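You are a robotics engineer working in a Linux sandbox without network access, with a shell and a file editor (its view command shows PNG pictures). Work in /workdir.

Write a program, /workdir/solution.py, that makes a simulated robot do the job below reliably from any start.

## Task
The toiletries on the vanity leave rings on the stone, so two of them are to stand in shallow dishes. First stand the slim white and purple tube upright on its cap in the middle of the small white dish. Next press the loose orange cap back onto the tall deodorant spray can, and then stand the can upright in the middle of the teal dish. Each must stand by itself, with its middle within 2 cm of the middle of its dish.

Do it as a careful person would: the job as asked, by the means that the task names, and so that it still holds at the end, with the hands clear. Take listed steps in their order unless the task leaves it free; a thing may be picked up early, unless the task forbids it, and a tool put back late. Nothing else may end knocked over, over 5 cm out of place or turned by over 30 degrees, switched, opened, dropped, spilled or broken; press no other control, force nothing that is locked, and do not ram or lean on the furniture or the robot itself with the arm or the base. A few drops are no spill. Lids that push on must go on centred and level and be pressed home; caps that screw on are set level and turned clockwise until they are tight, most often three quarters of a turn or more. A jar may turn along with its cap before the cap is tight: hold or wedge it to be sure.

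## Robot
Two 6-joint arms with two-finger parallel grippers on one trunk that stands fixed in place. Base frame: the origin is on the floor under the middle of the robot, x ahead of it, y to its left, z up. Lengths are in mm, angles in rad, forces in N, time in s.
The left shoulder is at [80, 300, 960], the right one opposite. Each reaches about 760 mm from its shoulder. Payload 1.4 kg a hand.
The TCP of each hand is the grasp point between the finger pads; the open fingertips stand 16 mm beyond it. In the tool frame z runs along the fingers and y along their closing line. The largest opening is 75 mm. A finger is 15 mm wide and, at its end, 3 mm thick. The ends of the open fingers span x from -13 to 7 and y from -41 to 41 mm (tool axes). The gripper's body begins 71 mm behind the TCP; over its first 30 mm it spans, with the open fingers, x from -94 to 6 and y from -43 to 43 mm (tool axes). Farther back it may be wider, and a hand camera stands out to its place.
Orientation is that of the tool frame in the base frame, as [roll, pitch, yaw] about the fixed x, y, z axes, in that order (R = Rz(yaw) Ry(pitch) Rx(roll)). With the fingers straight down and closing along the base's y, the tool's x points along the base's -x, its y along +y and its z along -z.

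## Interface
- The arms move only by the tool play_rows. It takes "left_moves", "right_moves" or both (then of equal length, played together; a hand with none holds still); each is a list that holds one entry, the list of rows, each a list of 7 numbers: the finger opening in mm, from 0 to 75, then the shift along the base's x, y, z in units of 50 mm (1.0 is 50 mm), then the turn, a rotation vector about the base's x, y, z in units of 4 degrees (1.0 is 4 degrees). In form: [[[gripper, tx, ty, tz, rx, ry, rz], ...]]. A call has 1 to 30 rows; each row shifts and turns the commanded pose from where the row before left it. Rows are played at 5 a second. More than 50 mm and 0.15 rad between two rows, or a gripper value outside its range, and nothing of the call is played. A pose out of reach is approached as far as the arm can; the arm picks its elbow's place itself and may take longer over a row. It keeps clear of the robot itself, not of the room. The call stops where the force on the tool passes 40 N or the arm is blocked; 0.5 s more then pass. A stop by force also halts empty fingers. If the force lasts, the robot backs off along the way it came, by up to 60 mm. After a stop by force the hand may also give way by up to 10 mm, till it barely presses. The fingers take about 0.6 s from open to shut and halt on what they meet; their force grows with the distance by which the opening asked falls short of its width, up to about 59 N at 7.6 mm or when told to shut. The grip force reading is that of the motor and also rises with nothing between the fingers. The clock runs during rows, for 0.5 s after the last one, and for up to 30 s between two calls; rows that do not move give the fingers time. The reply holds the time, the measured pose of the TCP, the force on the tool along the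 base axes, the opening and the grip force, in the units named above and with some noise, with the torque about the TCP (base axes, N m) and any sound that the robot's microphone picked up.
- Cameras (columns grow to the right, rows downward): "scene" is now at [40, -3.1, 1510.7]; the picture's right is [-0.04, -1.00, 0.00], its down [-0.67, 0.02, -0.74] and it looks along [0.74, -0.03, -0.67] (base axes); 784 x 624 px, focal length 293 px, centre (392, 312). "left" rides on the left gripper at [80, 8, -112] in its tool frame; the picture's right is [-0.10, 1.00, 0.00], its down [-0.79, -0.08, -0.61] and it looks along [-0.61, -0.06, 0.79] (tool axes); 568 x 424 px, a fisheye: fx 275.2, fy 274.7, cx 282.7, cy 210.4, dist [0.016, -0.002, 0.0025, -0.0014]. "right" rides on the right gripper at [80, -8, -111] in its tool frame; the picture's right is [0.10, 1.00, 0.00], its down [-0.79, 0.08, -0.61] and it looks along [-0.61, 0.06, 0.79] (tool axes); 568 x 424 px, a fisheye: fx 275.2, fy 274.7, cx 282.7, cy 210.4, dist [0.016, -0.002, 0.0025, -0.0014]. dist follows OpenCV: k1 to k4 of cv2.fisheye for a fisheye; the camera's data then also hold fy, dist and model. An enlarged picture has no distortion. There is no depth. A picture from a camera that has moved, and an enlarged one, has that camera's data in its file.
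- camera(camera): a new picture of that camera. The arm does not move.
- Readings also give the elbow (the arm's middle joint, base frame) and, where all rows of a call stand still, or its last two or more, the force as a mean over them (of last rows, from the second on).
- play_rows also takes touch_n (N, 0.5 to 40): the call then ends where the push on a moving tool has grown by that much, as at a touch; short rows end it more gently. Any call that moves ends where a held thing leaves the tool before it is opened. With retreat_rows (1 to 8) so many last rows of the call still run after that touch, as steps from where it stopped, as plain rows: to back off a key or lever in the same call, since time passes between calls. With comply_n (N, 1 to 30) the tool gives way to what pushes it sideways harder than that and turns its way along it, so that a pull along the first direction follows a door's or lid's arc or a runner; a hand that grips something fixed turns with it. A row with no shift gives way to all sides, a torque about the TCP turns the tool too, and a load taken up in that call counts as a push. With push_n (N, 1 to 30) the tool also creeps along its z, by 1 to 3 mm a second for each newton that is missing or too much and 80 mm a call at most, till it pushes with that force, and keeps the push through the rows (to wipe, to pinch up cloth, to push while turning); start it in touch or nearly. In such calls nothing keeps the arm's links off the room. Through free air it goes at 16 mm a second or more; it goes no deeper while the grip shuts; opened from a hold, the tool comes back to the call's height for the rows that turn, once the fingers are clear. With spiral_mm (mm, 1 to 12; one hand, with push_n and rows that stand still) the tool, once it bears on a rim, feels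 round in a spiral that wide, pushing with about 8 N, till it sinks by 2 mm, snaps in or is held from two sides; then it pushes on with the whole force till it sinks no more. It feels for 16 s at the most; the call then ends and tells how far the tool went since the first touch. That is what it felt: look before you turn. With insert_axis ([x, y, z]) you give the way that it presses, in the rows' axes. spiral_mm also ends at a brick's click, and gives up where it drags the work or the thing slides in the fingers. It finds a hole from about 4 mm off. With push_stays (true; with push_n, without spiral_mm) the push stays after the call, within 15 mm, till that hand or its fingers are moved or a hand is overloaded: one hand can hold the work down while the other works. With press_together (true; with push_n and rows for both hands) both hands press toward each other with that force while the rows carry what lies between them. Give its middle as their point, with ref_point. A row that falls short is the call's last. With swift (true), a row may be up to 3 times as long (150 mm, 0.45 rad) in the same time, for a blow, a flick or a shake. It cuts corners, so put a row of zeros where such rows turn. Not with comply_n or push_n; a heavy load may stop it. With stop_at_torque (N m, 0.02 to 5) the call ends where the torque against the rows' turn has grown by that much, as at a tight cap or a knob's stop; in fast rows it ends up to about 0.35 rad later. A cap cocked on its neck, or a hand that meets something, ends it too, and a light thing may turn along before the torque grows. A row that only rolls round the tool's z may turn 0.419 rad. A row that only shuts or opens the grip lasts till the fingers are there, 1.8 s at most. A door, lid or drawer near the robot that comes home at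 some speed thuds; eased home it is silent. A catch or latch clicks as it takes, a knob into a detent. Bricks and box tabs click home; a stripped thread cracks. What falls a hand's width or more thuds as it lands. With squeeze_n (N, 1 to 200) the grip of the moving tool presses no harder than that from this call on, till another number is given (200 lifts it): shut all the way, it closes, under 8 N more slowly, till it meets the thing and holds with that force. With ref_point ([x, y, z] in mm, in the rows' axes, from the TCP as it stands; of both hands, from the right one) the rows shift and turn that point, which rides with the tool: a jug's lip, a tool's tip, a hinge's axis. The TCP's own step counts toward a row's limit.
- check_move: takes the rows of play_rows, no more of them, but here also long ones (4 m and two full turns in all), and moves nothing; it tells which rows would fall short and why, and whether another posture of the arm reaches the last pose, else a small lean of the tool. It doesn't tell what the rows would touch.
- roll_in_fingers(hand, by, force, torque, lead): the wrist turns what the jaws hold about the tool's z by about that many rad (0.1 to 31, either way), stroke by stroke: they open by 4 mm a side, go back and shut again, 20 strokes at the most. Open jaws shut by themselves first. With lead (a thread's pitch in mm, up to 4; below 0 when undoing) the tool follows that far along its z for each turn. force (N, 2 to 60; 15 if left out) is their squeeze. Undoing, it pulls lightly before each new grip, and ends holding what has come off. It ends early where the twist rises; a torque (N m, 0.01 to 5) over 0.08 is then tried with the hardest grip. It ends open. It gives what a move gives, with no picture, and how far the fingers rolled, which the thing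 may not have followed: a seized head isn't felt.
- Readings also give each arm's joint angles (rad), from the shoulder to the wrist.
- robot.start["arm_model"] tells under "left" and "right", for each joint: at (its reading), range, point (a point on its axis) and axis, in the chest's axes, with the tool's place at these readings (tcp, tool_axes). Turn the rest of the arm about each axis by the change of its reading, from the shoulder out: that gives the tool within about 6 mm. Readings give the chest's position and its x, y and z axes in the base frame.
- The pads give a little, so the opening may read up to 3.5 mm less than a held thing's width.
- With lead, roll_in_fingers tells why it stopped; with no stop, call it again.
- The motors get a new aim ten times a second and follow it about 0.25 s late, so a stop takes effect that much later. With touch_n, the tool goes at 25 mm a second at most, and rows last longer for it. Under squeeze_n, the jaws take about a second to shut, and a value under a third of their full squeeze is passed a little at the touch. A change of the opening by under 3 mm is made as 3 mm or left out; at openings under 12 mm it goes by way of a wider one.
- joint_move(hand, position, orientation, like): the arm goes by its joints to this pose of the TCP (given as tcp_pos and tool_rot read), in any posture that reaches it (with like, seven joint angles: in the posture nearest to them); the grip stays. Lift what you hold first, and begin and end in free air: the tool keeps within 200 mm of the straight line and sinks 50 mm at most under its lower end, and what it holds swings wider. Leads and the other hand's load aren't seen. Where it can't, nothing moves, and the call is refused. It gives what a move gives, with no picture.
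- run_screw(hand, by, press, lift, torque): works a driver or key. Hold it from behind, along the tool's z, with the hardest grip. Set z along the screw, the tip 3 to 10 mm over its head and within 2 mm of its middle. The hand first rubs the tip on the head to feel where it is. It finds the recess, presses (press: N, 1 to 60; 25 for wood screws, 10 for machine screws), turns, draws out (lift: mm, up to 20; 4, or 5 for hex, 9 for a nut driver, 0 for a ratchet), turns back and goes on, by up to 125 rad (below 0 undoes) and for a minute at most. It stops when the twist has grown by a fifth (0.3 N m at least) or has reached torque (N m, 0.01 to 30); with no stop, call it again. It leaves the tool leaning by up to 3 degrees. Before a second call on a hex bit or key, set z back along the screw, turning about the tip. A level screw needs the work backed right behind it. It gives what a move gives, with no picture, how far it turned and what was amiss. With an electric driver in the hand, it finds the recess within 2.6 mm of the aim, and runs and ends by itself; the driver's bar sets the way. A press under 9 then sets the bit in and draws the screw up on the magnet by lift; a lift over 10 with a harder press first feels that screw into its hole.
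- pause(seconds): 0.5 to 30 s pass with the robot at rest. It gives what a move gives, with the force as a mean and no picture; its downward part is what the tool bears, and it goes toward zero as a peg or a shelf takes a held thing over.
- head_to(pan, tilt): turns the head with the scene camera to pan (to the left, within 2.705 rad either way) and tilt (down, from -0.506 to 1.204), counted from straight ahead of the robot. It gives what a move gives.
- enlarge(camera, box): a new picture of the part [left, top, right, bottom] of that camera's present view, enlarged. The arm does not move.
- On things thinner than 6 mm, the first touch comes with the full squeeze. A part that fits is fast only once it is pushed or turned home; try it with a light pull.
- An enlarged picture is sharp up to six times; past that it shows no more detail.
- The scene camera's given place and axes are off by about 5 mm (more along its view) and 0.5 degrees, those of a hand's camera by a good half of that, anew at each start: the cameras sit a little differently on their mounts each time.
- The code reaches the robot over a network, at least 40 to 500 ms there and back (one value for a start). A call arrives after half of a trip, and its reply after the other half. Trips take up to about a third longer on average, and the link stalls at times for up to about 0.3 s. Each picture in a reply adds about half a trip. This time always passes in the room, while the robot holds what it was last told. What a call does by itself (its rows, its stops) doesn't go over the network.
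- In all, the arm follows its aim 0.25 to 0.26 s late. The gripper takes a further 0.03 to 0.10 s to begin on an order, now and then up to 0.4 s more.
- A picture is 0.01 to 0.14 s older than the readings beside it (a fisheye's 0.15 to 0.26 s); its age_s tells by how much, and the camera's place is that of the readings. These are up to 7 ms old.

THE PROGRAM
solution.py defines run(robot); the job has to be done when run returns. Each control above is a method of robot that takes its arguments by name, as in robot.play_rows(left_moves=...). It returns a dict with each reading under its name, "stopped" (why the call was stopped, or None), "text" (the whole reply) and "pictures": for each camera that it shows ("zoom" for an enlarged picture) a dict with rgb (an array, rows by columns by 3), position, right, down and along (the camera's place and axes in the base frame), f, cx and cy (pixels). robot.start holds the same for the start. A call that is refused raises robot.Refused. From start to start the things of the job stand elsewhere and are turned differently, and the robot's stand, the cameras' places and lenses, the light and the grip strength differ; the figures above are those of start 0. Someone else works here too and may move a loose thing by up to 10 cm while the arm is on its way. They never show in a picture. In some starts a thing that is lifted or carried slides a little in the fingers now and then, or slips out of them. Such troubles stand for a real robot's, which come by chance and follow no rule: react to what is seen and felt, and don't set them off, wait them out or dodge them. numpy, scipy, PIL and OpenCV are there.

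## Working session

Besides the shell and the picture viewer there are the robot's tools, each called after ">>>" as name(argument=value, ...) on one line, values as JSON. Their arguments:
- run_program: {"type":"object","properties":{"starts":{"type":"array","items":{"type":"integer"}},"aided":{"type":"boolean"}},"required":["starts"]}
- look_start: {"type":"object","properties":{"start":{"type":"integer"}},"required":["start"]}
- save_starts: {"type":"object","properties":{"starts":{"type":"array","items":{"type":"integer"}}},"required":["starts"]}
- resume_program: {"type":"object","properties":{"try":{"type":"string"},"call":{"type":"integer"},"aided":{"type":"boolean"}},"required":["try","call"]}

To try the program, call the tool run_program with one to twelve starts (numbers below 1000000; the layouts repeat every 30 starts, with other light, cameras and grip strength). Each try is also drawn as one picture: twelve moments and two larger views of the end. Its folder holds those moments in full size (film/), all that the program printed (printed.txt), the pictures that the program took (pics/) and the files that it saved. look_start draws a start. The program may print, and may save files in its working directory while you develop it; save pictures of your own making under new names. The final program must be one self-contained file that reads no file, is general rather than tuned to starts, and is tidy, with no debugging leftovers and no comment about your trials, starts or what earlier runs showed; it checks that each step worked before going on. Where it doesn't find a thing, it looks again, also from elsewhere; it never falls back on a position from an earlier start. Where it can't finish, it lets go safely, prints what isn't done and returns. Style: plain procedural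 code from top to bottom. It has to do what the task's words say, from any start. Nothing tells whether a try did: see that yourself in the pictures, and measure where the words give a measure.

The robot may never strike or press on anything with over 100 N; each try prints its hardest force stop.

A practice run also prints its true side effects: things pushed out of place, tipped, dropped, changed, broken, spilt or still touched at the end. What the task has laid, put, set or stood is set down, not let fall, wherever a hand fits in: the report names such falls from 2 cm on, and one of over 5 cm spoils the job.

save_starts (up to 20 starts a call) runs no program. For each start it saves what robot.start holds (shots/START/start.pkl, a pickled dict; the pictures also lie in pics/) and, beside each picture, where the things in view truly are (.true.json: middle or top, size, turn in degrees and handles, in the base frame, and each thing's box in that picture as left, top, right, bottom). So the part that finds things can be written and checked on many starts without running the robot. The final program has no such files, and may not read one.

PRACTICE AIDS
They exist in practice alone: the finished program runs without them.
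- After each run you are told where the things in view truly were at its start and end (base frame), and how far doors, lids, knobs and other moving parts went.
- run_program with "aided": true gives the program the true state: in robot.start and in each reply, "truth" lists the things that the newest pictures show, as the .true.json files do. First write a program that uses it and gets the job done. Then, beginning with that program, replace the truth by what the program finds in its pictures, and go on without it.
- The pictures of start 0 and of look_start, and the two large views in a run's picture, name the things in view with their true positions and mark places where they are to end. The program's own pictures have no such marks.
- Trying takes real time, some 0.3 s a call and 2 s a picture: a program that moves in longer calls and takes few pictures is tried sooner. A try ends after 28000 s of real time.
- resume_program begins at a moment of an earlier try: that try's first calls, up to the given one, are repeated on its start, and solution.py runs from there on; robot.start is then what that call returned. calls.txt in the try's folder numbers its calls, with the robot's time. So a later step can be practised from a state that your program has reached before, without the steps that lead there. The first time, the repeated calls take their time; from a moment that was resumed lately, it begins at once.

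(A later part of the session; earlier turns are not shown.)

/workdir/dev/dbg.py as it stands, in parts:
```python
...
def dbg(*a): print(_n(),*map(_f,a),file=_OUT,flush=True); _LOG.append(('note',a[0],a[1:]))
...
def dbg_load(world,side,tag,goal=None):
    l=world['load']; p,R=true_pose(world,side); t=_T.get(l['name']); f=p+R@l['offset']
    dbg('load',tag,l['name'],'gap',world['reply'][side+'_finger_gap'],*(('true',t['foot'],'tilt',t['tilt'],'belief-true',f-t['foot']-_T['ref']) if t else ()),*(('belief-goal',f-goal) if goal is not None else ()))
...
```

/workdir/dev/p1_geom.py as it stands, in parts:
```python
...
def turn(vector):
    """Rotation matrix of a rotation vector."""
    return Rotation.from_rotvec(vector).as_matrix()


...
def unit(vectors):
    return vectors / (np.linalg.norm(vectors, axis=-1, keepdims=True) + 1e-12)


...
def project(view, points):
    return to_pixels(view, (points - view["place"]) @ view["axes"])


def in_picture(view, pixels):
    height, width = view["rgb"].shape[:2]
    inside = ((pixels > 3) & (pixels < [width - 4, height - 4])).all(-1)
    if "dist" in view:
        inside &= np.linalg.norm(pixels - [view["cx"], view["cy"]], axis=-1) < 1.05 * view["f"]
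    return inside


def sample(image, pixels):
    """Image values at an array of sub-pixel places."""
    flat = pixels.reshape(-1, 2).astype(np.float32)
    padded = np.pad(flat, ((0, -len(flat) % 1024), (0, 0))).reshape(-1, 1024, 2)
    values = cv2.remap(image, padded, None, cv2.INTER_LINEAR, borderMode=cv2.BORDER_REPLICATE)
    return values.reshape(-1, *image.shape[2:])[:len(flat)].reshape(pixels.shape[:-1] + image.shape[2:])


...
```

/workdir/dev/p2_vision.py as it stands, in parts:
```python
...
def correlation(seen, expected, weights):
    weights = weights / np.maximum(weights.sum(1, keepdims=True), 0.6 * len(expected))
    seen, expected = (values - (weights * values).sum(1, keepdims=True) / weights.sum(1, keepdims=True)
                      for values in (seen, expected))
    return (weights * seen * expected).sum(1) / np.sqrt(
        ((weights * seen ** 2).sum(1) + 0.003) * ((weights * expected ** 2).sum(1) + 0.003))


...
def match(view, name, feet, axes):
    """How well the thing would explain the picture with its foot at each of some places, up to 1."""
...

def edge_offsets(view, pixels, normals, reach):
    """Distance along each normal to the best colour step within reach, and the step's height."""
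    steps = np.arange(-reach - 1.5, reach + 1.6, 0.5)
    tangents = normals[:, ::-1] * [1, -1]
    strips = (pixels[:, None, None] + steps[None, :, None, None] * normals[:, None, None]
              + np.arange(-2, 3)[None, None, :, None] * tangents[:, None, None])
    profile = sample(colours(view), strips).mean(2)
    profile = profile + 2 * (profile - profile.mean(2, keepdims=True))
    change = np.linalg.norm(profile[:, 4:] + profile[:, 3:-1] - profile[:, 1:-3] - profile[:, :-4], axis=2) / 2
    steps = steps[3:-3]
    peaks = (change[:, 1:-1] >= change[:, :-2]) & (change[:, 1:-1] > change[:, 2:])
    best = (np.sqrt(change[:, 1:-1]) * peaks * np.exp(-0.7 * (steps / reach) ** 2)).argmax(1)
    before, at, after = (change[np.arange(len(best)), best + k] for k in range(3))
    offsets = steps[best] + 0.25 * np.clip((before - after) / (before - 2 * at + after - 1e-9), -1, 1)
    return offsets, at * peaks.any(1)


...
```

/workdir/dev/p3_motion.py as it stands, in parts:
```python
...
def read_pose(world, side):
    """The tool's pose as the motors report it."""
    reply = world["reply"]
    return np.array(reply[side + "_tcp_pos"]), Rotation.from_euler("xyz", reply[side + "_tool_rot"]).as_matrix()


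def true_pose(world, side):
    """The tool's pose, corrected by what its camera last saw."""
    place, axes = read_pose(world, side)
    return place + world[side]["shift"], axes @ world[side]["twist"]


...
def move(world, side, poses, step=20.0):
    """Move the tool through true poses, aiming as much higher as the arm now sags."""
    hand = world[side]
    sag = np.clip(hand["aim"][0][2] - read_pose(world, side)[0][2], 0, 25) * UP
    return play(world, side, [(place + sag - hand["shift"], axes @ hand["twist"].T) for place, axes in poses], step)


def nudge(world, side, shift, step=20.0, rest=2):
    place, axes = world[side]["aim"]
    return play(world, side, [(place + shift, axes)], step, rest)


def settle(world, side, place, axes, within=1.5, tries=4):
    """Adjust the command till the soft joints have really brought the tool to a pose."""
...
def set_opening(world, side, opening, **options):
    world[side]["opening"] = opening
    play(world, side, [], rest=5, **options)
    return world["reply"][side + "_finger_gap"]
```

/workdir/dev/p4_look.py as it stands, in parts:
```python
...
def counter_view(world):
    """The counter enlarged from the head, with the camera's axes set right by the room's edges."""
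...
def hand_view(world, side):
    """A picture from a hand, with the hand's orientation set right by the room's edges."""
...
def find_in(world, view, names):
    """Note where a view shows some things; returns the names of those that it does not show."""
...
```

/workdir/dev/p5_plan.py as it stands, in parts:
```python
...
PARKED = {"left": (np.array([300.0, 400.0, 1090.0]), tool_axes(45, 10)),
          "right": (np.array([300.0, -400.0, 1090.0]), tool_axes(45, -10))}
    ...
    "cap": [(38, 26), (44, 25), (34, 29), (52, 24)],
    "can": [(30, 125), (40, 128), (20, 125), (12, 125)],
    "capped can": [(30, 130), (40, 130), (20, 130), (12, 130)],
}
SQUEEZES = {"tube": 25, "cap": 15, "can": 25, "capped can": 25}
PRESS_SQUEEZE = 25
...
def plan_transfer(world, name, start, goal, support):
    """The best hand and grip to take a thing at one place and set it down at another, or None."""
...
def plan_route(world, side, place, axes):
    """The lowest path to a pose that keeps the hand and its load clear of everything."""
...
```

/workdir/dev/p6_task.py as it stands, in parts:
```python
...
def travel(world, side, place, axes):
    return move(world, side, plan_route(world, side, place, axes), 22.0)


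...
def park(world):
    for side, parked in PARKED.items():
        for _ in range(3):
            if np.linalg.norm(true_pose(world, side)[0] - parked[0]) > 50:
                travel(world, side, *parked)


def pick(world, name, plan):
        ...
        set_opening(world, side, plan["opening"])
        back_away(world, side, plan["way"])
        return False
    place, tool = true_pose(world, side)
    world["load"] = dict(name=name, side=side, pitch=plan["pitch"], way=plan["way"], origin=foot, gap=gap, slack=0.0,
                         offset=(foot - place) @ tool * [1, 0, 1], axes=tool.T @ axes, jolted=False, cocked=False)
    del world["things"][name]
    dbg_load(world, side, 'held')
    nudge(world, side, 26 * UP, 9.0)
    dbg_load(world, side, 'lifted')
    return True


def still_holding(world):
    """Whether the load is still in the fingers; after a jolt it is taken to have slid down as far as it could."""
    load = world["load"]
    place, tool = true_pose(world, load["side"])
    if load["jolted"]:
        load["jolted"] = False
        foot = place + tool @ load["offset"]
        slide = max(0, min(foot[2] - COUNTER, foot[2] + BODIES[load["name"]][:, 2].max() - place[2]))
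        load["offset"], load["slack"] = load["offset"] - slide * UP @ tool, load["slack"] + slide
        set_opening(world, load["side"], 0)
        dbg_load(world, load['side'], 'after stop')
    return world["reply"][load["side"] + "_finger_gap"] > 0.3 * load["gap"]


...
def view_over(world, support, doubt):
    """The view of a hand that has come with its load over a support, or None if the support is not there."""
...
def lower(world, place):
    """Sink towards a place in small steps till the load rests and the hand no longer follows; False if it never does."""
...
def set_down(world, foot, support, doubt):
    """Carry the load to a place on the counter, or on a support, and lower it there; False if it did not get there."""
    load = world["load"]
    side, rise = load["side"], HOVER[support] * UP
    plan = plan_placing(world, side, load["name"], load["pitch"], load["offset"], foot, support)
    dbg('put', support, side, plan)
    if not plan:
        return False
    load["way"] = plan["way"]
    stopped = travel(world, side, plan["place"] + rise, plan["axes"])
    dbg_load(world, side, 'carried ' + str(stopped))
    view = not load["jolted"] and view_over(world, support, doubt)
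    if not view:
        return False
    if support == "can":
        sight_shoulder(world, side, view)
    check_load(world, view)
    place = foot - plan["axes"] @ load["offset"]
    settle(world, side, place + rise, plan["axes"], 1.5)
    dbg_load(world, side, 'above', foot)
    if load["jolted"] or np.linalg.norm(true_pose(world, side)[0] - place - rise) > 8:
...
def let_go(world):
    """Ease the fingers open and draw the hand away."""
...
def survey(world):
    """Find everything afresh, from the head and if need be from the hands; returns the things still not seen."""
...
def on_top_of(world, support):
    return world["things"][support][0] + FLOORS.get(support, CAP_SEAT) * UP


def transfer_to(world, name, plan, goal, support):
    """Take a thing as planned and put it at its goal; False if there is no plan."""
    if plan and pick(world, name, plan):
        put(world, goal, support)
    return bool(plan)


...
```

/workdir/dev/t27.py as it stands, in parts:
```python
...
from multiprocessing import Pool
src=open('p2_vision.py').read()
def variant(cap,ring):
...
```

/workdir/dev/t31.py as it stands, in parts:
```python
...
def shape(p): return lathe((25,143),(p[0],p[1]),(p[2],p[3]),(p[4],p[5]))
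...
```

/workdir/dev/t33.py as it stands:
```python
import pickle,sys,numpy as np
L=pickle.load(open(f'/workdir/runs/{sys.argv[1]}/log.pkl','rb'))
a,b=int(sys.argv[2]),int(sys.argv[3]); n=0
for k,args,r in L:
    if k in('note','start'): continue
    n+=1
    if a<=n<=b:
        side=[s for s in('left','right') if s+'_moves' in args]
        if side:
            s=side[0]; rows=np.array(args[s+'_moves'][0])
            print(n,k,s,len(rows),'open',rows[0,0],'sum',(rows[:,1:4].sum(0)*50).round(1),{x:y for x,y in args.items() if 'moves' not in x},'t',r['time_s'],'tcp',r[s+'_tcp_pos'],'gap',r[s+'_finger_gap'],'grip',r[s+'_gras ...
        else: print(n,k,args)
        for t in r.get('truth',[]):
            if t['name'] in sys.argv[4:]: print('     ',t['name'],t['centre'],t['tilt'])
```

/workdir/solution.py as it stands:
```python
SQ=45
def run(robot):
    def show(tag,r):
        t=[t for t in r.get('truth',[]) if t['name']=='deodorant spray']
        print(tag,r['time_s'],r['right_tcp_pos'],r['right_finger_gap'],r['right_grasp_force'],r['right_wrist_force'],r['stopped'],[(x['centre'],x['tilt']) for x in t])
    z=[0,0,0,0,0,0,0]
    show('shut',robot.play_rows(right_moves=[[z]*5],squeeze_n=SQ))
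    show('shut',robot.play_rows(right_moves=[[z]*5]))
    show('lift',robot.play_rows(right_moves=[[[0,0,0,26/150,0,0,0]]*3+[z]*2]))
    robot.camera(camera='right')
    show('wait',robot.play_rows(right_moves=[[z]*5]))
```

View /workdir/pics/v.png

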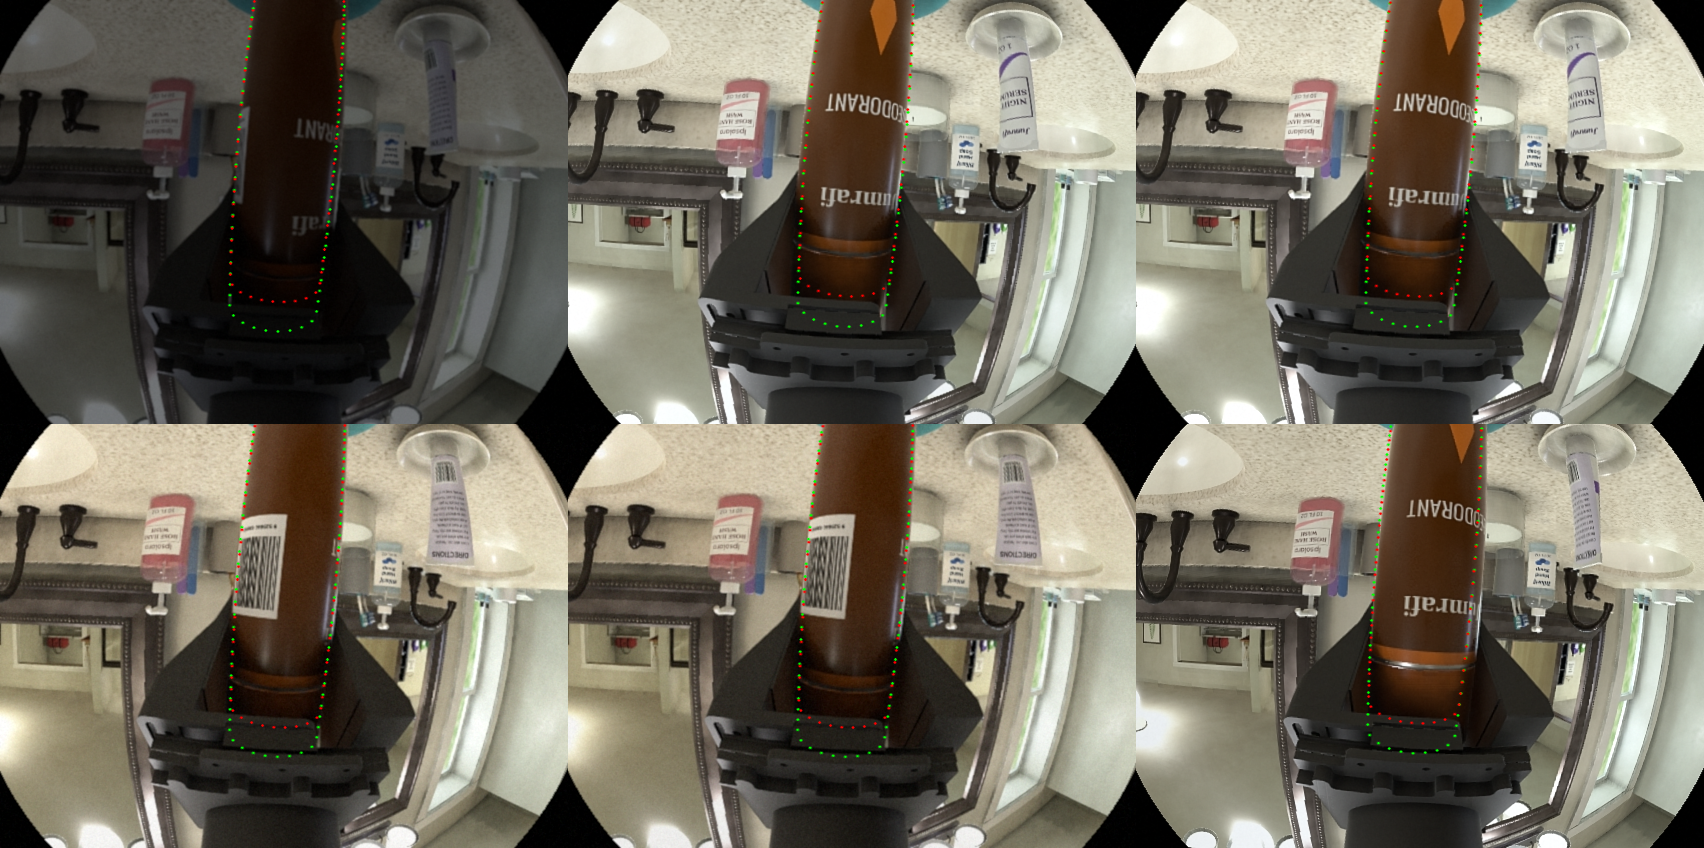

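```bash
cd /workdir; cp -r dev dev_bak4; cd dev; python - <<'E'
import re
def sub(f,a,b):
    s=open(f).read(); assert s.count(a)==1,(f,a,s.count(a)); open(f,'w').write(s.replace(a,b))
sub('p2_vision.py','''def edge_offsets(''','''def slide_between(before, after, name, foot):
    """How far a held thing, whose foot the first of two pictures from the hand shows at a place, has slid down."""
    radius, top = BODIES[name][:, 1:].max(0)
    front = radius * turn(np.linspace(-0.7, 0.7, 15)[:, None] * UP) @ unit((before["place"] - foot) * [1, 1, 0])
    skin = (foot + front + np.arange(-5, min(top + 5, 160))[:, None, None] * UP).reshape(-1, 3)
    slides = np.arange(-4, 50, 2.0)
    pixels, moved = project(before, skin), project(before, skin - slides[:, None, None] * UP)
    expected, seen = (np.diff(np.log(sample(cv2.GaussianBlur(view["rgb"], (0, 0), 2)[..., 1] + 8.0, spots)).reshape(
        *spots.shape[:-2], -1, 15), axis=-2).reshape(*spots.shape[:-2], -1) for view, spots in ((before, pixels), (after, moved)))
    scores = correlation(10 * seen, 10 * expected, (in_picture(before, pixels) & in_picture(before, moved))[:, 15:] + 1e-6)
    dbg('slide', slides[scores.argmax()], (100 * scores[::2]).round())
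    return slides[scores.argmax()]


def edge_offsets(''')
sub('p5_plan.py','SQUEEZES = {"tube": 25, "cap": 15, "can": 25, "capped can": 25}','SQUEEZES = {"tube": 25, "cap": 15, "can": 55, "capped can": 55}')
sub('p6_task.py','''    nudge(world, side, 26 * UP, 9.0)
    dbg_load(world, side, 'lifted')
    return True
''','''    return lift(world)


def lift(world):
    """Raise the load a little and look whether it came along; if it slid in the fingers, leave it where it stood."""
    load = world["load"]
    side, before = load["side"], hand_view(world, load["side"])
    place, tool = true_pose(world, side)
    if not nudge(world, side, 26 * UP, 9.0):
        settle(world, side, place + 18 * UP, tool, 8.0, 1)
    dbg_load(world, side, 'lifted')
    if still_holding(world):
        slide = slide_between(before, hand_view(world, side), load["name"], place + tool @ load["offset"])
        load["offset"] = load["offset"] - slide * UP @ tool
        if slide < 7:
            return True
        lower(world, place + slide * UP)
    let_go(world)
    return False
''')
E
cat > x4.py <<'E'
def work(world):
    side='right'; world[side]['opening']=75
    world[side]['aim']=(np.array(AIM),world[side]['aim'][1])
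    hand_view(world,side)
    set_opening(world,side,0,squeeze_n=SQ); gap=set_opening(world,side,0)
    place,tool=true_pose(world,side); foot=place-125*UP; _T['ref']=np.zeros(3)
    world["load"] = dict(name='can', side=side, pitch=30, way=-75*tool[:,2], origin=foot, gap=gap, slack=0.0,
                         offset=(foot - place) @ tool * [1, 0, 1], axes=tool.T, jolted=False, cocked=False)
    print(lift(world))
E
(cat p[1-6]_*.py; echo "SQ=25; AIM=[602,-54,1038]"; cat x4.py dbg.py) > ../solution.py
```

```text
(no output)
```

>>> resume_program(try="021_start113", call=43, aided=true)

```text
start 113: the program ran to its end; ended at 89 s after 6 calls; force stops 0; side effects: deodorant spray is still touched; picture: runs/024_start113/film.png
truly, at the start (base frame, mm): night serum middle [466.0, 145.0, 950.0], turned -137.0 degrees; shell dish middle [470.0, 20.0, 906.0], turned 0.0 degrees; deodorant spray middle [602.0, -62.0, 986.0], turned 61.0 degrees; ring dish middle [480.0, -110.0, 908.0], turned 0.0 degrees; deodorant cap middle [550.0, 210.0, 914.0], turned 0.0 degrees; top vanity drawer middle [593.0, -9.0, 765.0], slid to 0.0 (shut 0.0, open 390.0); jar candle middle [660.0, 48.0, 932.0], turned 0.0 degrees
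truly, at the end (base frame, mm): night serum middle [475.0, 19.0, 957.0], turned -155.0 degrees; shell dish middle [470.0, 20.0, 906.0], turned 0.0 degrees; deodorant spray middle [596.0, -64.0, 998.0], turned 61.0 degrees; ring dish middle [480.0, -110.0, 908.0], turned 0.0 degrees; jar candle middle [660.0, 48.0, 932.0], turned 0.0 degrees; rose hand wash pump middle [784.0, -179.0, 1074.0], slid to -0.0 (shut 0.0, open 14.0); rose hand wash middle [790.0, -175.0, 971.0], turned -60.0 degrees; powder brush middle [871.0, -51.0, 984.0], turned -111.0 degrees; top vanity drawer middle [593.0, -9.0, 765.0], slid to 0.0 (shut 0.0, open 390.0); blue emery board middle [878.0, -121.0, 975.0], turned -101.0 degrees; purple emery board middle [879.0, -139.0, 975.0], turned -79.0 degrees; deodorant cap middle [550.0, 210.0, 914.0], turned 0.0 degrees; brush cup middle [886.0, -58.0, 945.0], turned 0.0 degrees; glass tumbler middle [888.0, -130.0, 950.0], turned 0.0 degrees; hand soap pump middle [756.0, 250.0, 1074.0], slid to -0.0 (shut 0.0, open 14.0); hand soap middle [762.0, 255.0, 971.0], turned -50.0 degrees
truly, parts that move: top vanity drawer slides from 0 (shut) to 390 (open) mm: 0 at the start, 0 to 0 on the way, 0 at the end; rose hand wash pump slides from 0 (shut) to 14 (open) mm: -0 at the start, -0 to -0 on the way, -0 at the end; hand soap pump slides from 0 (shut) to 14 (open) mm: -0 at the start, -0 to -0 on the way, -0 at the end
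True
Not done: stand the tube in the white dish; press the cap onto the can; stand the can in the teal dish
```

```bash
cd /workdir/dev; cat ../runs/024_start113/detail.txt; python t33.py 024_start113 0 9 "deodorant spray"; tail -8 ../runs/024_start113/calls.txt; tail -6 ../runs/022_start113/calls.txt; tail -6 ../runs/023_start113/calls.txt
```

```text
5 load lifted can gap 48.80 true [596. -64. 905.] tilt 2 belief-true [-2.2  6.5 20.1]
6 slide 0.00 [-45.  98. -44.  12.  19. -52.  49. -27.   3.  15. -29.  28. -15.   4.]
6 cpu 0.27
1 camera {'camera': 'right'}
      deodorant spray [602.0, -62.0, 986.0] 0
2 play_rows right 5 open 0.0 sum [0. 0. 0.] {'squeeze_n': 25} t 85.5 tcp [601.8, -53.9, 1038.2] gap 48.8 grip 22.6 F [0.2, -0.1, 1.1] [-1.89, -1.26, 0.32] None
      deodorant spray [602.0, -62.0, 986.0] 0
3 play_rows right 5 open 0.0 sum [0. 0. 0.] {} t 87.1 tcp [601.8, -53.9, 1038.2] gap 48.8 grip 22.9 F [-0.8, -1.7, 0.5] [-0.45, -0.37, 1.05] None
      deodorant spray [602.0, -62.0, 986.0] 0
4 camera {'camera': 'right'}
      deodorant spray [602.0, -62.0, 986.0] 0
5 play_rows right 5 open 0.0 sum [ 0.  0. 26.] {} t 88.9 tcp [598.4, -55.9, 1050.0] gap 48.8 grip 22.7 F [-5.1, -3.7, -3.6] [-7.08, -3.38, -4.29] None
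      deodorant spray [596.0, -64.0, 998.0] 2
6 camera {'camera': 'right'}
      deodorant spray [596.0, -64.0, 998.0] 2
42 82.2 s play_rows
43 82.3 s camera
44 82.5 s camera
45 85.5 s play_rows
46 87.1 s play_rows
47 87.2 s camera
48 88.9 s play_rows
49 89.0 s camera
43 82.3 s camera
44 85.4 s play_rows
45 86.9 s play_rows
46 89.8 s play_rows
47 89.8 s camera
48 91.5 s play_rows
43 82.3 s camera
44 84.8 s play_rows
45 86.5 s play_rows
46 88.1 s play_rows
47 88.2 s camera
48 89.8 s play_rows
```

```bash
cd /workdir/dev; cat > x5.py <<'E'
def work(world):
    side='right'; world[side]['opening']=75
    hand_view(world,side); _T['ref']=np.zeros(3)
    place0,tool0=true_pose(world,side); rel=place0-_T['can']['foot']; rel[2]-=10; home=_T['can']['foot'].copy()
    for k in range(24):
        sq=SQS[k%len(SQS)]
        if _T['can']['tilt']>10: print('fell'); break
        settle(world,side,_T['can']['foot']+rel,tool0,2.0,3)
        set_opening(world,side,0,squeeze_n=sq); gap=set_opening(world,side,0)
        place,tool=true_pose(world,side); foot=place-115*UP; t0=_T['can']['foot'].copy()
        world["load"] = dict(name='can', side=side, pitch=30, way=-5*tool[:,2], origin=foot, gap=gap, slack=0.0,
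                             offset=(foot - place) @ tool * [1, 0, 1], axes=tool.T, jolted=False, cocked=False)
        ok=lift(world)
        s=''
        if ok:
            def sl(): return round(true_pose(world,side)[0][2]-place[2]-(_T['can']['foot'][2]-t0[2]),1)
            s=[sl()]
            nudge(world,side,np.array([0,-60.,0]),22.0); s.append(sl())
            nudge(world,side,np.array([0,60.,0]),22.0); s.append(sl())
            lower(world,place+home-t0); s.append(sl()); let_go(world)
        print(k,sq,ok,s,world['reply']['time_s'])
E
(cat p[1-6]_*.py; echo "SQS=[25,55]"; cat x5.py dbg.py) > ../solution.py
```

```text
(no output)
```

>>> resume_program(try="021_start113", call=43, aided=true)

```text
start 113: the program ran to its end; ended at 710 s after 498 calls; force stops 0; side effects: none; picture: runs/025_start113/film.png
truly, at the start (base frame, mm): night serum middle [466.0, 145.0, 950.0], turned -137.0 degrees; shell dish middle [470.0, 20.0, 906.0], turned 0.0 degrees; deodorant spray middle [602.0, -62.0, 986.0], turned 61.0 degrees; ring dish middle [480.0, -110.0, 908.0], turned 0.0 degrees; deodorant cap middle [550.0, 210.0, 914.0], turned 0.0 degrees; top vanity drawer middle [593.0, -9.0, 765.0], slid to 0.0 (shut 0.0, open 390.0); jar candle middle [660.0, 48.0, 932.0], turned 0.0 degrees
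truly, at the end (base frame, mm): night serum middle [475.0, 19.0, 957.0], turned -155.0 degrees; shell dish middle [470.0, 20.0, 906.0], turned 0.0 degrees; deodorant spray middle [608.0, -54.0, 986.0], turned 65.0 degrees; ring dish middle [480.0, -110.0, 908.0], turned 0.0 degrees; jar candle middle [660.0, 48.0, 932.0], turned 0.0 degrees; rose hand wash pump middle [784.0, -179.0, 1074.0], slid to -0.0 (shut 0.0, open 14.0); rose hand wash middle [790.0, -175.0, 971.0], turned -60.0 degrees; powder brush middle [871.0, -51.0, 984.0], turned -111.0 degrees; top vanity drawer middle [593.0, -9.0, 765.0], slid to 0.0 (shut 0.0, open 390.0); blue emery board middle [878.0, -121.0, 975.0], turned -101.0 degrees; purple emery board middle [879.0, -139.0, 975.0], turned -79.0 degrees; deodorant cap middle [550.0, 210.0, 914.0], turned 0.0 degrees; brush cup middle [886.0, -58.0, 945.0], turned 0.0 degrees; glass tumbler middle [888.0, -130.0, 950.0], turned 0.0 degrees; hand soap pump middle [756.0, 250.0, 1074.0], slid to -0.0 (shut 0.0, open 14.0); hand soap middle [762.0, 255.0, 971.0], turned -50.0 degrees
truly, parts that move: top vanity drawer slides from 0 (shut) to 390 (open) mm: 0 at the start, 0 to 0 on the way, 0 at the end; rose hand wash pump slides from 0 (shut) to 14 (open) mm: -0 at the start, -0 to -0 on the way, -0 at the end; hand soap pump slides from 0 (shut) to 14 (open) mm: -0 at the start, -0 to -0 on the way, -0 at the end; right sink hot tap turns from 0 (shut) to 80 (open) degrees: 0 at the start, 0 to 0 on the way, 0 at the end
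0 25 True [np.float64(1.4), np.float64(6.0), np.float64(6.2), np.float64(5.9)] 110.8
1 55 True [np.float64(1.6), np.float64(0.9), np.float64(1.5), np.float64(1.3)] 136.0
2 25 True [np.float64(0.6), np.float64(0.6), np.float64(2.1), np.float64(1.8)] 163.0
3 55 True [np.float64(0.9), np.float64(0.1), np.float64(0.0), np.float64(-0.2)] 188.6
4 25 True [np.float64(1.1), np.float64(0.3), np.float64(0.2), np.float64(-0.3)] 217.5
5 55 False  233.9
6 25 True [np.float64(1.0), np.float64(0.5), np.float64(0.4), np.float64(-0.5)] 263.0
7 55 False  276.4
8 25 True [np.float64(1.3), np.float64(-0.1), np.float64(2.6), np.float64(2.1)] 304.6
9 55 True [np.float64(0.9), np.float64(0.0), np.float64(-0.8), np.float64(-0.1)] 336.9
10 25 True [np.float64(1.3), np.float64(1.6), np.float64(1.6), np.float64(0.9)] 364.0
11 55 True [np.float64(1.3), np.float64(0.3), np.float64(0.9), np.float64(-0.2)] 389.4
12 25 True [np.float64(1.4), np.float64(0.8), np.float64(3.6), np.float64(3.5)] 419.2
13 55 True [np.float64(0.9), np.float64(1.4), np.float64(0.1), np.float64(0.0)] 443.3
14 25 True [np.float64(1.3), np.float64(0.1), np.float64(3.3), np.float64(3.4)] 472.1
15 55 True [np.float64(1.0), np.float64(1.2), np.float64(0.9), np.float64(0.8)] 497.6
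16 25 True [np.float64(1.1), np.float64(0.6), np.float64(0.0), np.float64(0.1)] 527.6
17 55 True [np.float64(1.1), np.float64(1.6), np.float64(1.4), np.float64(0.3)] 553.8
18 25 True [np.float64(0.2), np.float64(0.3), np.float64(-0.5), np.float64(-0.1)] 585.6
19 55 True [np.float64(1.7), np.float64(2.1), np.float64(5.1), np.float64(5.0)] 610.9
20 25 False  630.3
21 55 True [np.float64(0.5), np.float64(20.7), np.float64(21.9), np.float64(20.0)] 654.2
22 25 True [np.float64(0.3), np.float64(-0.5), np.float64(-0.2), np.float64(-0.4)] 687.8
23 55 False  709.6
Not done: stand the tube in the white dish; press the cap onto the can; stand the can in the teal dish
```

```bash
cd /workdir/dev; grep -E "slide|lifted|!!|after stop|no contact" ../runs/025_start113/detail.txt | cut -c1-200
```

```text
9 load lifted can gap 48.30 true [599. -63. 909.] tilt 1 belief-true [-2.   6.  14.5]
10 slide 0.00 [-29.  90. -18.   5.  19. -53.  26. -20.  -3.   7. -16.  14. -10.   8.]
30 load lifted can gap 47.80 true [604. -60. 908.] tilt 2 belief-true [-3.9  5.3 22.5]
31 slide 0.00 [-33.  99. -37.  16.  -6. -41.  32. -29.  15.   1. -11.  18. -13.   6.]
48 load lifted can gap 48.20 true [597. -61. 907.] tilt 2 belief-true [-4.7  5.1 16.1]
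49 slide 0.00 [-25.  99. -29.  14.   5. -45.  31. -32.  11.  -3. -10.  18. -17.  13.]
68 load lifted can gap 47.70 true [597. -62. 909.] tilt 2 belief-true [-4.2  4.5 15.9]
69 slide 0.00 [-24.  98. -29.  14.   6. -46.  32. -30.   8.  -1. -14.  19. -16.  11.]
90 load lifted can gap 48.20 true [599. -60. 912.] tilt 2 belief-true [-5.2  4.4 14.9]
91 slide 0.00 [-24.  99. -28.  17.   1. -39.  29. -34.  11.  -7.  -6.  12. -12.   8.]
113 load lifted can gap 46.90 true [594. -64. 895.] tilt 0 belief-true [ 4.6  9.3 32.5]
114 slide 20.00 [-23.  17. -28.  11.  18. -29.  41.  -2. -16.  27. -34.  13.  11. -25.]
125 load lifted can gap 48.20 true [587. -67. 906.] tilt 2 belief-true [-5.   4.5 16.1]
126 slide 0.00 [-25.  98. -28.  15.   3. -43.  31. -33.  11.  -4.  -9.  15. -14.  11.]
146 load lifted can gap 47.20 true [589. -65. 895.] tilt 1 belief-true [ 5.4  9.6 38. ]
147 slide 26.00 [ 13. -28.  21. -24.  -4.  26. -36.  40.  10. -23.  30. -32.   4.  17.]
158 load lifted can gap 48.20 true [582. -68. 906.] tilt 2 belief-true [-4.2  5.  17. ]
159 slide 0.00 [-28.  98. -27.  10.  12. -50.  32. -27.   5.   4. -17.  20. -15.  10.]
182 load lifted can gap 47.70 true [591. -62. 914.] tilt 1 belief-true [-1.5  5.3 15.8]
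183 slide 0.00 [-24.  98. -26.  13.   8. -46.  30. -28.   5.   1. -14.  17. -14.  11.]
209 load lifted can gap 48.20 true [602. -59. 909.] tilt 2 belief-true [-3.7  5.6 18.5]
210 slide 0.00 [-30.  99. -31.  13.   5. -47.  34. -31.  11.   0. -13.  21. -18.  12.]
228 load lifted can gap 47.80 true [598. -61. 907.] tilt 2 belief-true [-4.7  4.4 17.5]
229 slide 0.00 [-25.  99. -31.  14.   2. -43.  31. -33.  13.  -4.  -9.  17. -18.  13.]
250 load lifted can gap 48.20 true [598. -60. 906.] tilt 2 belief-true [-5.1  6.1 16. ]
251 slide 0.00 [-24.  98. -26.  15.   6. -45.  29. -31.   7.  -3. -10.  15. -13.  11.]
271 load lifted can gap 47.80 true [599. -61. 909.] tilt 2 belief-true [-5.4  4.8 17.3]
272 slide 0.00 [-26.  99. -30.  15.   1. -40.  28. -34.  15.  -7.  -5.  15. -17.  13.]
293 load lifted can gap 48.00 true [597. -62. 909.] tilt 2 belief-true [-4.7  4.8 15.3]
294 slide 0.00 [-23.  98. -26.  16.   5. -43.  27. -29.   6.  -3. -10.  15. -13.  10.]
318 load lifted can gap 47.70 true [603. -59. 909.] tilt 2 belief-true [-2.5  4.3 17.5]
319 slide 0.00 [-24.  99. -29.  12.   9. -49.  31. -28.   6.   4. -16.  20. -15.  10.]
338 load lifted can gap 48.00 true [600. -61. 913.] tilt 1 belief-true [-2.7  6.2 15.7]
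339 slide 0.00 [-25.  99. -28.  14.   7. -45.  31. -31.   7.  -0. -13.  17. -15.  11.]
361 load lifted can gap 47.80 true [596. -62. 907.] tilt 3 belief-true [-5.5  3.7 14.6]
362 slide 0.00 [-24.  98. -27.  17.   3. -39.  29. -35.   9.  -7.  -5.  13. -12.   9.]
382 load lifted can gap 48.00 true [599. -60. 921.] tilt 0 belief-true [-2.6  5.7 16.2]
383 slide 0.00 [-29.  98. -27.  12.   8. -46.  31. -33.  10.  -1. -10.  18. -17.  12.]
409 load lifted can gap 47.70 true [602. -60. 907.] tilt 2 belief-true [-2.5  5.3 22.9]
410 slide 0.00 [-29.  99. -33.  12.  -3. -46.  29. -22.   8.   8. -17.  19. -11.   3.]
429 load lifted can gap 47.80 true [601. -57. 895.] tilt 1 belief-true [ 1.6  8.3 32.3]
430 slide 18.00 [  3.   5. -43.  49. -25.  15.  29. -38.  39. -20. -10.  24. -24.   9.]
441 load lifted can gap 47.80 true [596. -58. 908.] tilt 2 belief-true [-4.5  5.4 16.9]
442 slide 0.00 [-24.  98. -29.  13.   5. -45.  30. -32.  10.  -2. -10.  17. -16.  12.]
461 load lifted can gap 48.00 true [593. -52. 916.] tilt 1 belief-true [-2.2  5.9 14.8]
462 slide 0.00 [-23.  98. -26.  17.  11. -46.  28. -28.  -1.   3. -15.  15.  -8.   7.]
488 load lifted can gap 47.70 true [601. -57. 902.] tilt 0 belief-true [-2.4  5.8 22. ]
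489 slide 8.00 [  8.  17. -24.  87. -38.  17.   4. -42.  35. -26.   9.  -1. -12.  17.]
```

```bash
cd /workdir/dev; python - <<'E'
import re
def sub(f,a,b):
    s=open(f).read(); assert s.count(a)==1,(f,a,s.count(a)); open(f,'w').write(s.replace(a,b))
def subfn(f,name,new):
    s=open(f).read(); m=re.search(r'^def '+name+r'\(.*?(?=^\n\n|\Z)',s,re.S|re.M); assert m,name
    open(f,'w').write(s[:m.start()]+new.strip('\n')+'\n'+s[m.end():])
subfn('p2_vision.py','slide_between','''
def slide_between(before, after, name, foot):
    """How well two pictures from a hand agree on a held thing, and how far it has slid down from its foot in the first."""
    radius, top = BODIES[name][:, 1:].max(0)
    front = radius * turn(np.linspace(-0.5, 0.5, 15)[:, None] * UP) @ unit((before["place"] - foot) * [1, 1, 0])
    skin = (foot + front + np.arange(-5, min(top + 5, 150))[:, None, None] * UP).reshape(-1, 3)
    slides = np.arange(-3, 13, 0.5)
    pixels, moved = project(before, skin), project(before, skin - slides[:, None, None] * UP)
    expected, seen = (sample(10 * np.log(cv2.GaussianBlur(view["rgb"] + 8.0, (0, 0), 2)[..., 1]), spots)
                      for view, spots in ((before, pixels), (after, moved)))
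    shown = in_picture(before, pixels) & in_picture(before, moved)
    scores = correlation(seen[:, 15:] - seen[:, :-15], expected[15:] - expected[:-15], shown[:, :-15] + 1e-6)
    return scores.max(), slides[scores.argmax()]
''')
sub('p5_plan.py','"can": 55, "capped can": 55}','"can": 25, "capped can": 25}')
sub('p5_plan.py','''    "can": [(30, 125), (40, 128), (20, 125), (12, 125)],
    "capped can": [(30, 130), (40, 130), (20, 130), (12, 130)],''','''    "can": [(30, 100), (40, 100), (20, 105), (12, 120)],
    "capped can": [(30, 118), (20, 112), (40, 130), (12, 125)],''')
subfn('p6_task.py','lift','''
def watch(world):
    """Compare the hand's picture with its last one: follow a small slide of the load, and take more for a jolt."""
    load = world["load"]
    view = hand_view(world, load["side"])
    place, tool = true_pose(world, load["side"])
    if load["seen"] and not load["jolted"]:
        score, slide = slide_between(load["seen"][0], view, load["name"], load["seen"][1])
        dbg_load(world, load['side'], f'watch {score:.2f} {slide}')
        if score > 0.5:
            load["offset"], load["slid"] = load["offset"] - slide * UP @ tool, load["slid"] + slide
        else:
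            load["jolted"] = True
    load["seen"] = view, place + tool @ load["offset"]
    return not load["jolted"]


def lift(world):
    """Raise the load a little and look whether it came along; if it slid in the fingers, leave it where it stood."""
    load, side = world["load"], world["load"]["side"]
    watch(world)
    place, tool = true_pose(world, side)
    if not nudge(world, side, 26 * UP, 9.0):
        settle(world, side, place + 18 * UP, tool, 8.0, 1)
    dbg_load(world, side, 'lifted')
    if watch(world) and load["slid"] < 7:
        return True
    if still_holding(world):
        lower(world, load["origin"] - tool @ load["offset"])
    let_go(world)
    return False


def carry(world, place, axes):
    """Take the load to a pose in short stages, watching it after each; False if it was jolted on the way."""
    side = world["load"]["side"]
    route = plan_route(world, side, place, axes)
    for stage in np.array_split(np.arange(len(route)), -(-len(route) // 3)):
        move(world, side, [route[index] for index in stage], 18.0)
        if not watch(world):
            return False
    return True
''')
sub('p6_task.py','jolted=False, cocked=False)','jolted=False, cocked=False,\n                         seen=None, slid=0.0)')
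sub('p6_task.py','''        load["jolted"] = False
''','''        load["jolted"], load["seen"] = False, None
''')
sub('p6_task.py','''        set_opening(world, load["side"], 0)
        dbg_load(world, load['side'], 'after stop')''','''        set_opening(world, load["side"], 0)
        watch(world)
        dbg_load(world, load['side'], 'after stop')''')
sub('p6_task.py','''    stopped = travel(world, side, plan["place"] + rise, plan["axes"])
    dbg_load(world, side, 'carried ' + str(stopped))
    view = not load["jolted"] and view_over(world, support, doubt)
''','''    view = carry(world, plan["place"] + rise, plan["axes"]) and view_over(world, support, doubt)
    dbg_load(world, side, 'carried')
''')
E
cat > x6.py <<'E'
def work(world):
    for side, parked in PARKED.items():
        place, axes = read_pose(world, side)
        move(world, side, [(place + [-20, 0, 115], axes), parked], 35.0)
        hand_view(world, side)
    world["robot"].head_to(pan=0, tilt=0.8)
    survey(world); T=world['things']; home={n:T[n][0].copy() for n in T}
    for name,dish,count in CYCLES:
        for k in range(count):
            T=world['things']
            if name not in T or _T[name]['tilt']>10: print(name,'lost at',k,_T[name]['centre'],_T[name]['tilt']); break
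            away=np.linalg.norm((T[name][0]-home[name])[:2])>40
            goal,support=(home[name],None) if away else (on_top_of(world,dish),dish) if dish else (T['white dish'][0]+[-24,117,0],None)
            transfer_to(world,name,plan_transfer(world,name,T[name][0],goal,support),goal,support)
            park(world); world['earlier'].update(T); world['overview']=counter_view(world); T.pop(name,None); find_in(world,world['overview'],[name])
E
(cat p[1-6]_*.py; echo "CYCLES=[('cap',None,12),('can','teal dish',6),('tube','white dish',14)]"; cat x6.py dbg.py) > ../solution.py
cat > t37.py <<'E'
import glob,re,sys,numpy as np
for d in sorted(sum((glob.glob(f'/workdir/runs/{p}*') for p in sys.argv[1:]),[])):
    print('==',d[-12:],open(d+'/printed.txt').read()[:200].replace('\n','; '),end='')
    for l in open(d+'/detail.txt').read().split('\n'):
        m=re.match(r'(\d+) load (held|watch \S+ \S+|after stop|down|let go).*?(tube|capped can|cap|can) gap ([\d.]+)(?: true \[(.*?)\] tilt (\d+) belief-true \[(.*?)\])?',l)
        if m:
            z=float(m[7].split()[2]) if m[7] else 0; tilt=int(m[6] or 0); t=f't{tilt}' if tilt>5 else ''
            if m[2]=='held': print(f'\n{m[1]} {m[3][:6]} g{float(m[4]):.1f}:',end=' '); z0=z; g0=float(m[4])
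            else:
                g=f'g{float(m[4]):.1f}' if abs(float(m[4])-g0)>0.5 and m[2]!='let go' else ''; g0=float(m[4])
                if m[2][:5]=='watch':
                    s,sl=m[2].split()[1:]; print(s[-2:] if float(s)>=0 else '-',end=''); print((f'/{sl}' if abs(float(sl))>0.6 else '')+(f'[{z:.0f}]' if abs(z-z0)>3 else '')+g+t,end=' ')
                elif m[2]!='let go' or t: print(m[2][:5]+f'[{z:.0f}]'+g+t,end=' ')
                z0=z
        elif '!!' in l and 'snap' not in l: print('!!'+l.split('!!')[1][2:70].replace('stopped in row','').replace(' hand)',')').replace('the held thing',''),end=' ')
        elif 'no contact' in l or 'pressed' in l: print(' '.join(l.split()[1:4])[:22],end=' ')
    print()
E
```

```text
(no output)
```

>>> run_program(starts=[113], aided=true)

```text
start 113: the program ran to its end; ended at 203 s after 148 calls; force stops 0; side effects: deodorant spray/cap tipped; night serum tipped; picture: runs/026_start113/film.png
truly, at the start (base frame, mm): night serum middle [466.0, 145.0, 950.0], turned -137.0 degrees; shell dish middle [470.0, 20.0, 906.0], turned 0.0 degrees; deodorant spray middle [602.0, -62.0, 986.0], turned 61.0 degrees; ring dish middle [480.0, -110.0, 908.0], turned 0.0 degrees; deodorant cap middle [550.0, 210.0, 914.0], turned 0.0 degrees; top vanity drawer middle [593.0, -9.0, 765.0], slid to 0.0 (shut 0.0, open 390.0); jar candle middle [660.0, 48.0, 932.0], turned 0.0 degrees
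truly, at the end (base frame, mm): night serum middle [533.0, 107.0, 904.0], turned -117.0 degrees; shell dish middle [470.0, 20.0, 906.0], turned 0.0 degrees; deodorant spray middle [478.0, -113.0, 993.0], turned 64.0 degrees; ring dish middle [480.0, -110.0, 908.0], turned 0.0 degrees; deodorant cap middle [534.0, 210.0, 920.0], turned 60.0 degrees
truly, parts that move: top vanity drawer slides from 0 (shut) to 390 (open) mm: 0 at the start, 0 to 0 on the way, 0 at the end; hand soap pump slides from 0 (shut) to 14 (open) mm: -0 at the start, -0 to -0 on the way, -0 at the end; left sink cold tap turns from 0 (shut) to 80 (open) degrees: 0 at the start, 0 to 0 on the way, 0 at the end; rose hand wash pump slides from 0 (shut) to 14 (open) mm: -0 at the start, -0 to -0 on the way, -0 at the end; middle vanity drawer slides from 0 (shut) to 390 (open) mm: 0 at the start, 0 to 0 on the way, 0 at the end
cap lost at 1 [534.0, 210.0, 920.0] 90
can lost at 2 [478.0, -113.0, 993.0] 0
tube lost at 0 [533.0, 107.0, 904.0] 97
Not done: stand the tube in the white dish; press the cap onto the can; stand the can in the teal dish
```

```bash
cd /workdir/dev; python t37.py 026
```

```text
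== 026_start113 cap lost at 1 [534.0, 210.0, 920.0] 90; can lost at 2 [478.0, -113.0, 993.0] 0; tube lost at 0 [533.0, 107.0, 904.0] 97; Not done: stand the tube in the white dish; press the cap onto the can; stand the 
17 cap g48.3: 80 81 94 97 98 76 61 38/3.0[23]g45.4t48 after[11]t48 49t48 after[11]t48 67t46 68[9]t51 28/-3.0t57 after[9]t57 84t57 86t57 90t57 92t57 85t57 91t57 69t57 72t57 down[24]t50 let g[12]t90 
92 can g49.1: 36/12.0[22]g47.2 after[-0] down[0] 
118 can g48.6: 97 97 99 99 99 down[-2] 
```

```bash
cd /workdir; sed -n '/pick cap/,$p' runs/026_start113/detail.txt | cut -c1-210 | grep -v " sight"
```

```text
7 pick cap left cost 28 room 19 pitch 38 yaw -32 open 75 way 46
17 load held cap gap 48.30 true [553. 214. 895.] tilt 0 belief-true [-2.7 -6.5 -0. ]
19 load lifted cap gap 48.30 true [551. 214. 908.] tilt 1 belief-true [-2.4 -6.1  1.1]
20 load watch 0.80 0.0 cap gap 48.30 true [551. 214. 908.] tilt 1 belief-true [-2.4 -6.4  1. ]
20 put None left cost 6 room 18 pitch 38 yaw 18 open 75 way 46
22 load watch 0.81 0.0 cap gap 48.30 true [550. 214. 967.] tilt 2 belief-true [-2.5 -5.   1.6]
24 load watch 0.94 0.0 cap gap 48.30 true [ 545.  211. 1013.] tilt 2 belief-true [-2.7 -6.8  1.6]
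26 load watch 0.97 0.0 cap gap 48.30 true [ 523.  194. 1008.] tilt 1 belief-true [-3.4 -6.2  1.7]
28 load watch 0.98 0.0 cap gap 48.30 true [ 503.  179. 1008.] tilt 1 belief-true [-5.1 -6.8  2. ]
30 load watch 0.76 0.0 cap gap 48.30 true [ 483.  164. 1007.] tilt 1 belief-true [-5.4 -7.9  3. ]
32 load watch 0.61 0.0 cap gap 48.30 true [ 457.  151. 1007.] tilt 1 belief-true [-4.8 -8.9  3.8]
34 load watch 0.38 3.0 cap gap 45.40 true [459. 147. 962.] tilt 48 belief-true [ -6.6 -11.2  23.1]
34 load carried cap gap 45.40 true [459. 147. 962.] tilt 48 belief-true [ -6.6 -11.2  23.1]
36 load after stop cap gap 45.40 true [459. 147. 962.] tilt 48 belief-true [ -6.5 -11.3  11.1]
36 put None left cost 6 room 18 pitch 38 yaw 18 open 75 way 46
38 load watch 0.49 0.0 cap gap 45.40 true [459. 147. 998.] tilt 48 belief-true [ -6.6 -10.   11.4]
38 load carried cap gap 45.40 true [459. 147. 998.] tilt 48 belief-true [ -6.6 -10.   11.4]
40 load after stop cap gap 45.40 true [459. 147. 998.] tilt 48 belief-true [-6.5 -9.9 11.4]
40 put None left cost 6 room 18 pitch 38 yaw 18 open 75 way 46
42 load watch 0.67 0.0 cap gap 45.40 true [ 452.  148. 1027.] tilt 46 belief-true [ -7.5 -10.3  12.1]
44 load watch 0.68 -0.5 cap gap 45.40 true [471. 136. 993.] tilt 51 belief-true [ -4.6 -11.7   9. ]
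46 load watch 0.28 -3.0 cap gap 45.40 true [456. 144. 911.] tilt 57 belief-true [-9.2 -9.   9.9]
46 load carried cap gap 45.40 true [456. 144. 911.] tilt 57 belief-true [-9.2 -9.   9.9]
48 load after stop cap gap 45.40 true [456. 144. 911.] tilt 57 belief-true [-9.2 -9.   9.2]
48 put None left cost 3 room 19 pitch 38 yaw -32 open 75 way 46
50 load watch 0.84 0.0 cap gap 45.40 true [456. 145. 960.] tilt 57 belief-true [-9.4 -8.5  9.1]
52 load watch 0.86 0.0 cap gap 45.40 true [471. 153. 991.] tilt 57 belief-true [-8.5 -7.3  8.6]
54 load watch 0.90 0.0 cap gap 45.40 true [492. 166. 987.] tilt 57 belief-true [-9.4 -4.5  7.6]
56 load watch 0.92 0.0 cap gap 45.40 true [510. 180. 991.] tilt 57 belief-true [-7.8 -3.2  6.4]
58 load watch 0.85 0.0 cap gap 45.40 true [534. 193. 991.] tilt 57 belief-true [-6.9 -2.3  5.8]
60 load watch 0.91 0.0 cap gap 45.40 true [556. 207. 992.] tilt 57 belief-true [-4.8 -1.2  4.5]
62 load watch 0.69 -0.5 cap gap 45.40 true [556. 207. 946.] tilt 57 belief-true [-6.  -1.3  4.6]
64 load watch 0.72 0.0 cap gap 45.40 true [557. 207. 915.] tilt 57 belief-true [-6.4 -1.3  5.2]
65 load carried cap gap 45.40 true [557. 207. 915.] tilt 57 belief-true [-7.5 -1.   5.8]
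65 load seen cap 0.52 [ 2.5 -0.1 20.1]
67 load above cap gap 45.40 true [555. 207. 890.] tilt 57 belief-true [-4.7 -1.2 25.3] belief-goal [ 1.  -0.  20.3]
74 lower [ 0.1 -0.1  0.5 -0.   0.1 -0. ] contact [10.3 -1.7 17.5]
75 load down cap gap 45.30 true [562. 206. 889.] tilt 50 belief-true [-1.5 -1.8 23.8]
76 load let go cap gap 75.00 true [534. 210. 886.] tilt 90 belief-true [11.7 -0.3 11.8]
80   found cap 0.42 [538.6 199.4 895. ] [ 4.6 -7.1  9. ] 90
80 pick can right cost 21 room 33 pitch 30 yaw 23 open 75 way 37
92 load held can gap 49.10 true [601. -61. 895.] tilt 0 belief-true [-2.2 -0.8  0. ]
94 load lifted can gap 47.20 true [592. -65. 895.] tilt 1 belief-true [ 7.8  4.7 22. ]
95 load watch 0.36 12.0 can gap 47.20 true [592. -65. 895.] tilt 1 belief-true [ 8.2  4.7 22. ]
97 load after stop can gap 47.20 true [592. -65. 895.] tilt 1 belief-true [ 8.5  4.9 -0. ]
103 lower [ 0.1  0.1 -0.  -0.  -0.   0.1] contact [ 2.7  2.6 -0.3]
104 load down can gap 47.00 true [591. -65. 895.] tilt 0 belief-true [12.7  5.9  0.2]
105 load let go can gap 75.00 true [591. -65. 895.] tilt 0 belief-true [ 5.5  1.  -6.5]
109   found can 0.52 [588.6 -68.  895. ] [-2.4  0.4  0. ] 0
109 pick can right cost 21 room 42 pitch 30 yaw 24 open 75 way 37
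118 load held can gap 48.60 true [591. -66. 895.] tilt 0 belief-true [-2.1  0.7  0. ]
121 load lifted can gap 48.60 true [590. -66. 910.] tilt 1 belief-true [-3.5 -1.1  1.2]
122 load watch 0.97 0.0 can gap 48.60 true [590. -66. 910.] tilt 1 belief-true [-3.9 -0.3  1.2]
122 put teal dish right cost 0 room 67 pitch 30 yaw 24 open 75 way 37
124 load watch 0.97 0.0 can gap 48.60 true [585. -68. 953.] tilt 3 belief-true [-7.5 -2.2  2.2]
126 load watch 0.99 0.0 can gap 48.60 true [532. -90. 940.] tilt 4 belief-true [-8.3 -1.9  1.7]
128 load watch 0.99 0.0 can gap 48.60 true [ 496. -106.  952.] tilt 3 belief-true [-6.7 -1.7  0.5]
130 load watch 0.99 0.0 can gap 48.60 true [ 475. -113.  936.] tilt 3 belief-true [-5.8 -2.6 -0.2]
131 load carried can gap 48.60 true [ 475. -113.  936.] tilt 3 belief-true [-2.  -1.  -3.4]
131 load seen can 0.63 [3.3 3.1 1.2]
133 load above can gap 48.60 true [ 475. -115.  936.] tilt 1 belief-true [ 5.1  4.2 -1.7] belief-goal [ 0.1 -0.8 32.3]
142 lower [1.9 2.  3.2 2.4 2.5 4.2 0.9 0.2] contact [ 1.3  0.6 -2.1]
143 load down can gap 48.60 true [ 476. -113.  902.] tilt 2 belief-true [ 7.7  4.5 -1.7]
144 load let go can gap 73.60 true [ 478. -113.  902.] tilt 0 belief-true [9.8 6.9 2.4]
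148   found can 0.34 [ 494.1 -121.7  902. ] [16.1 -5.2  0. ] 0
148 cpu 17.23
```

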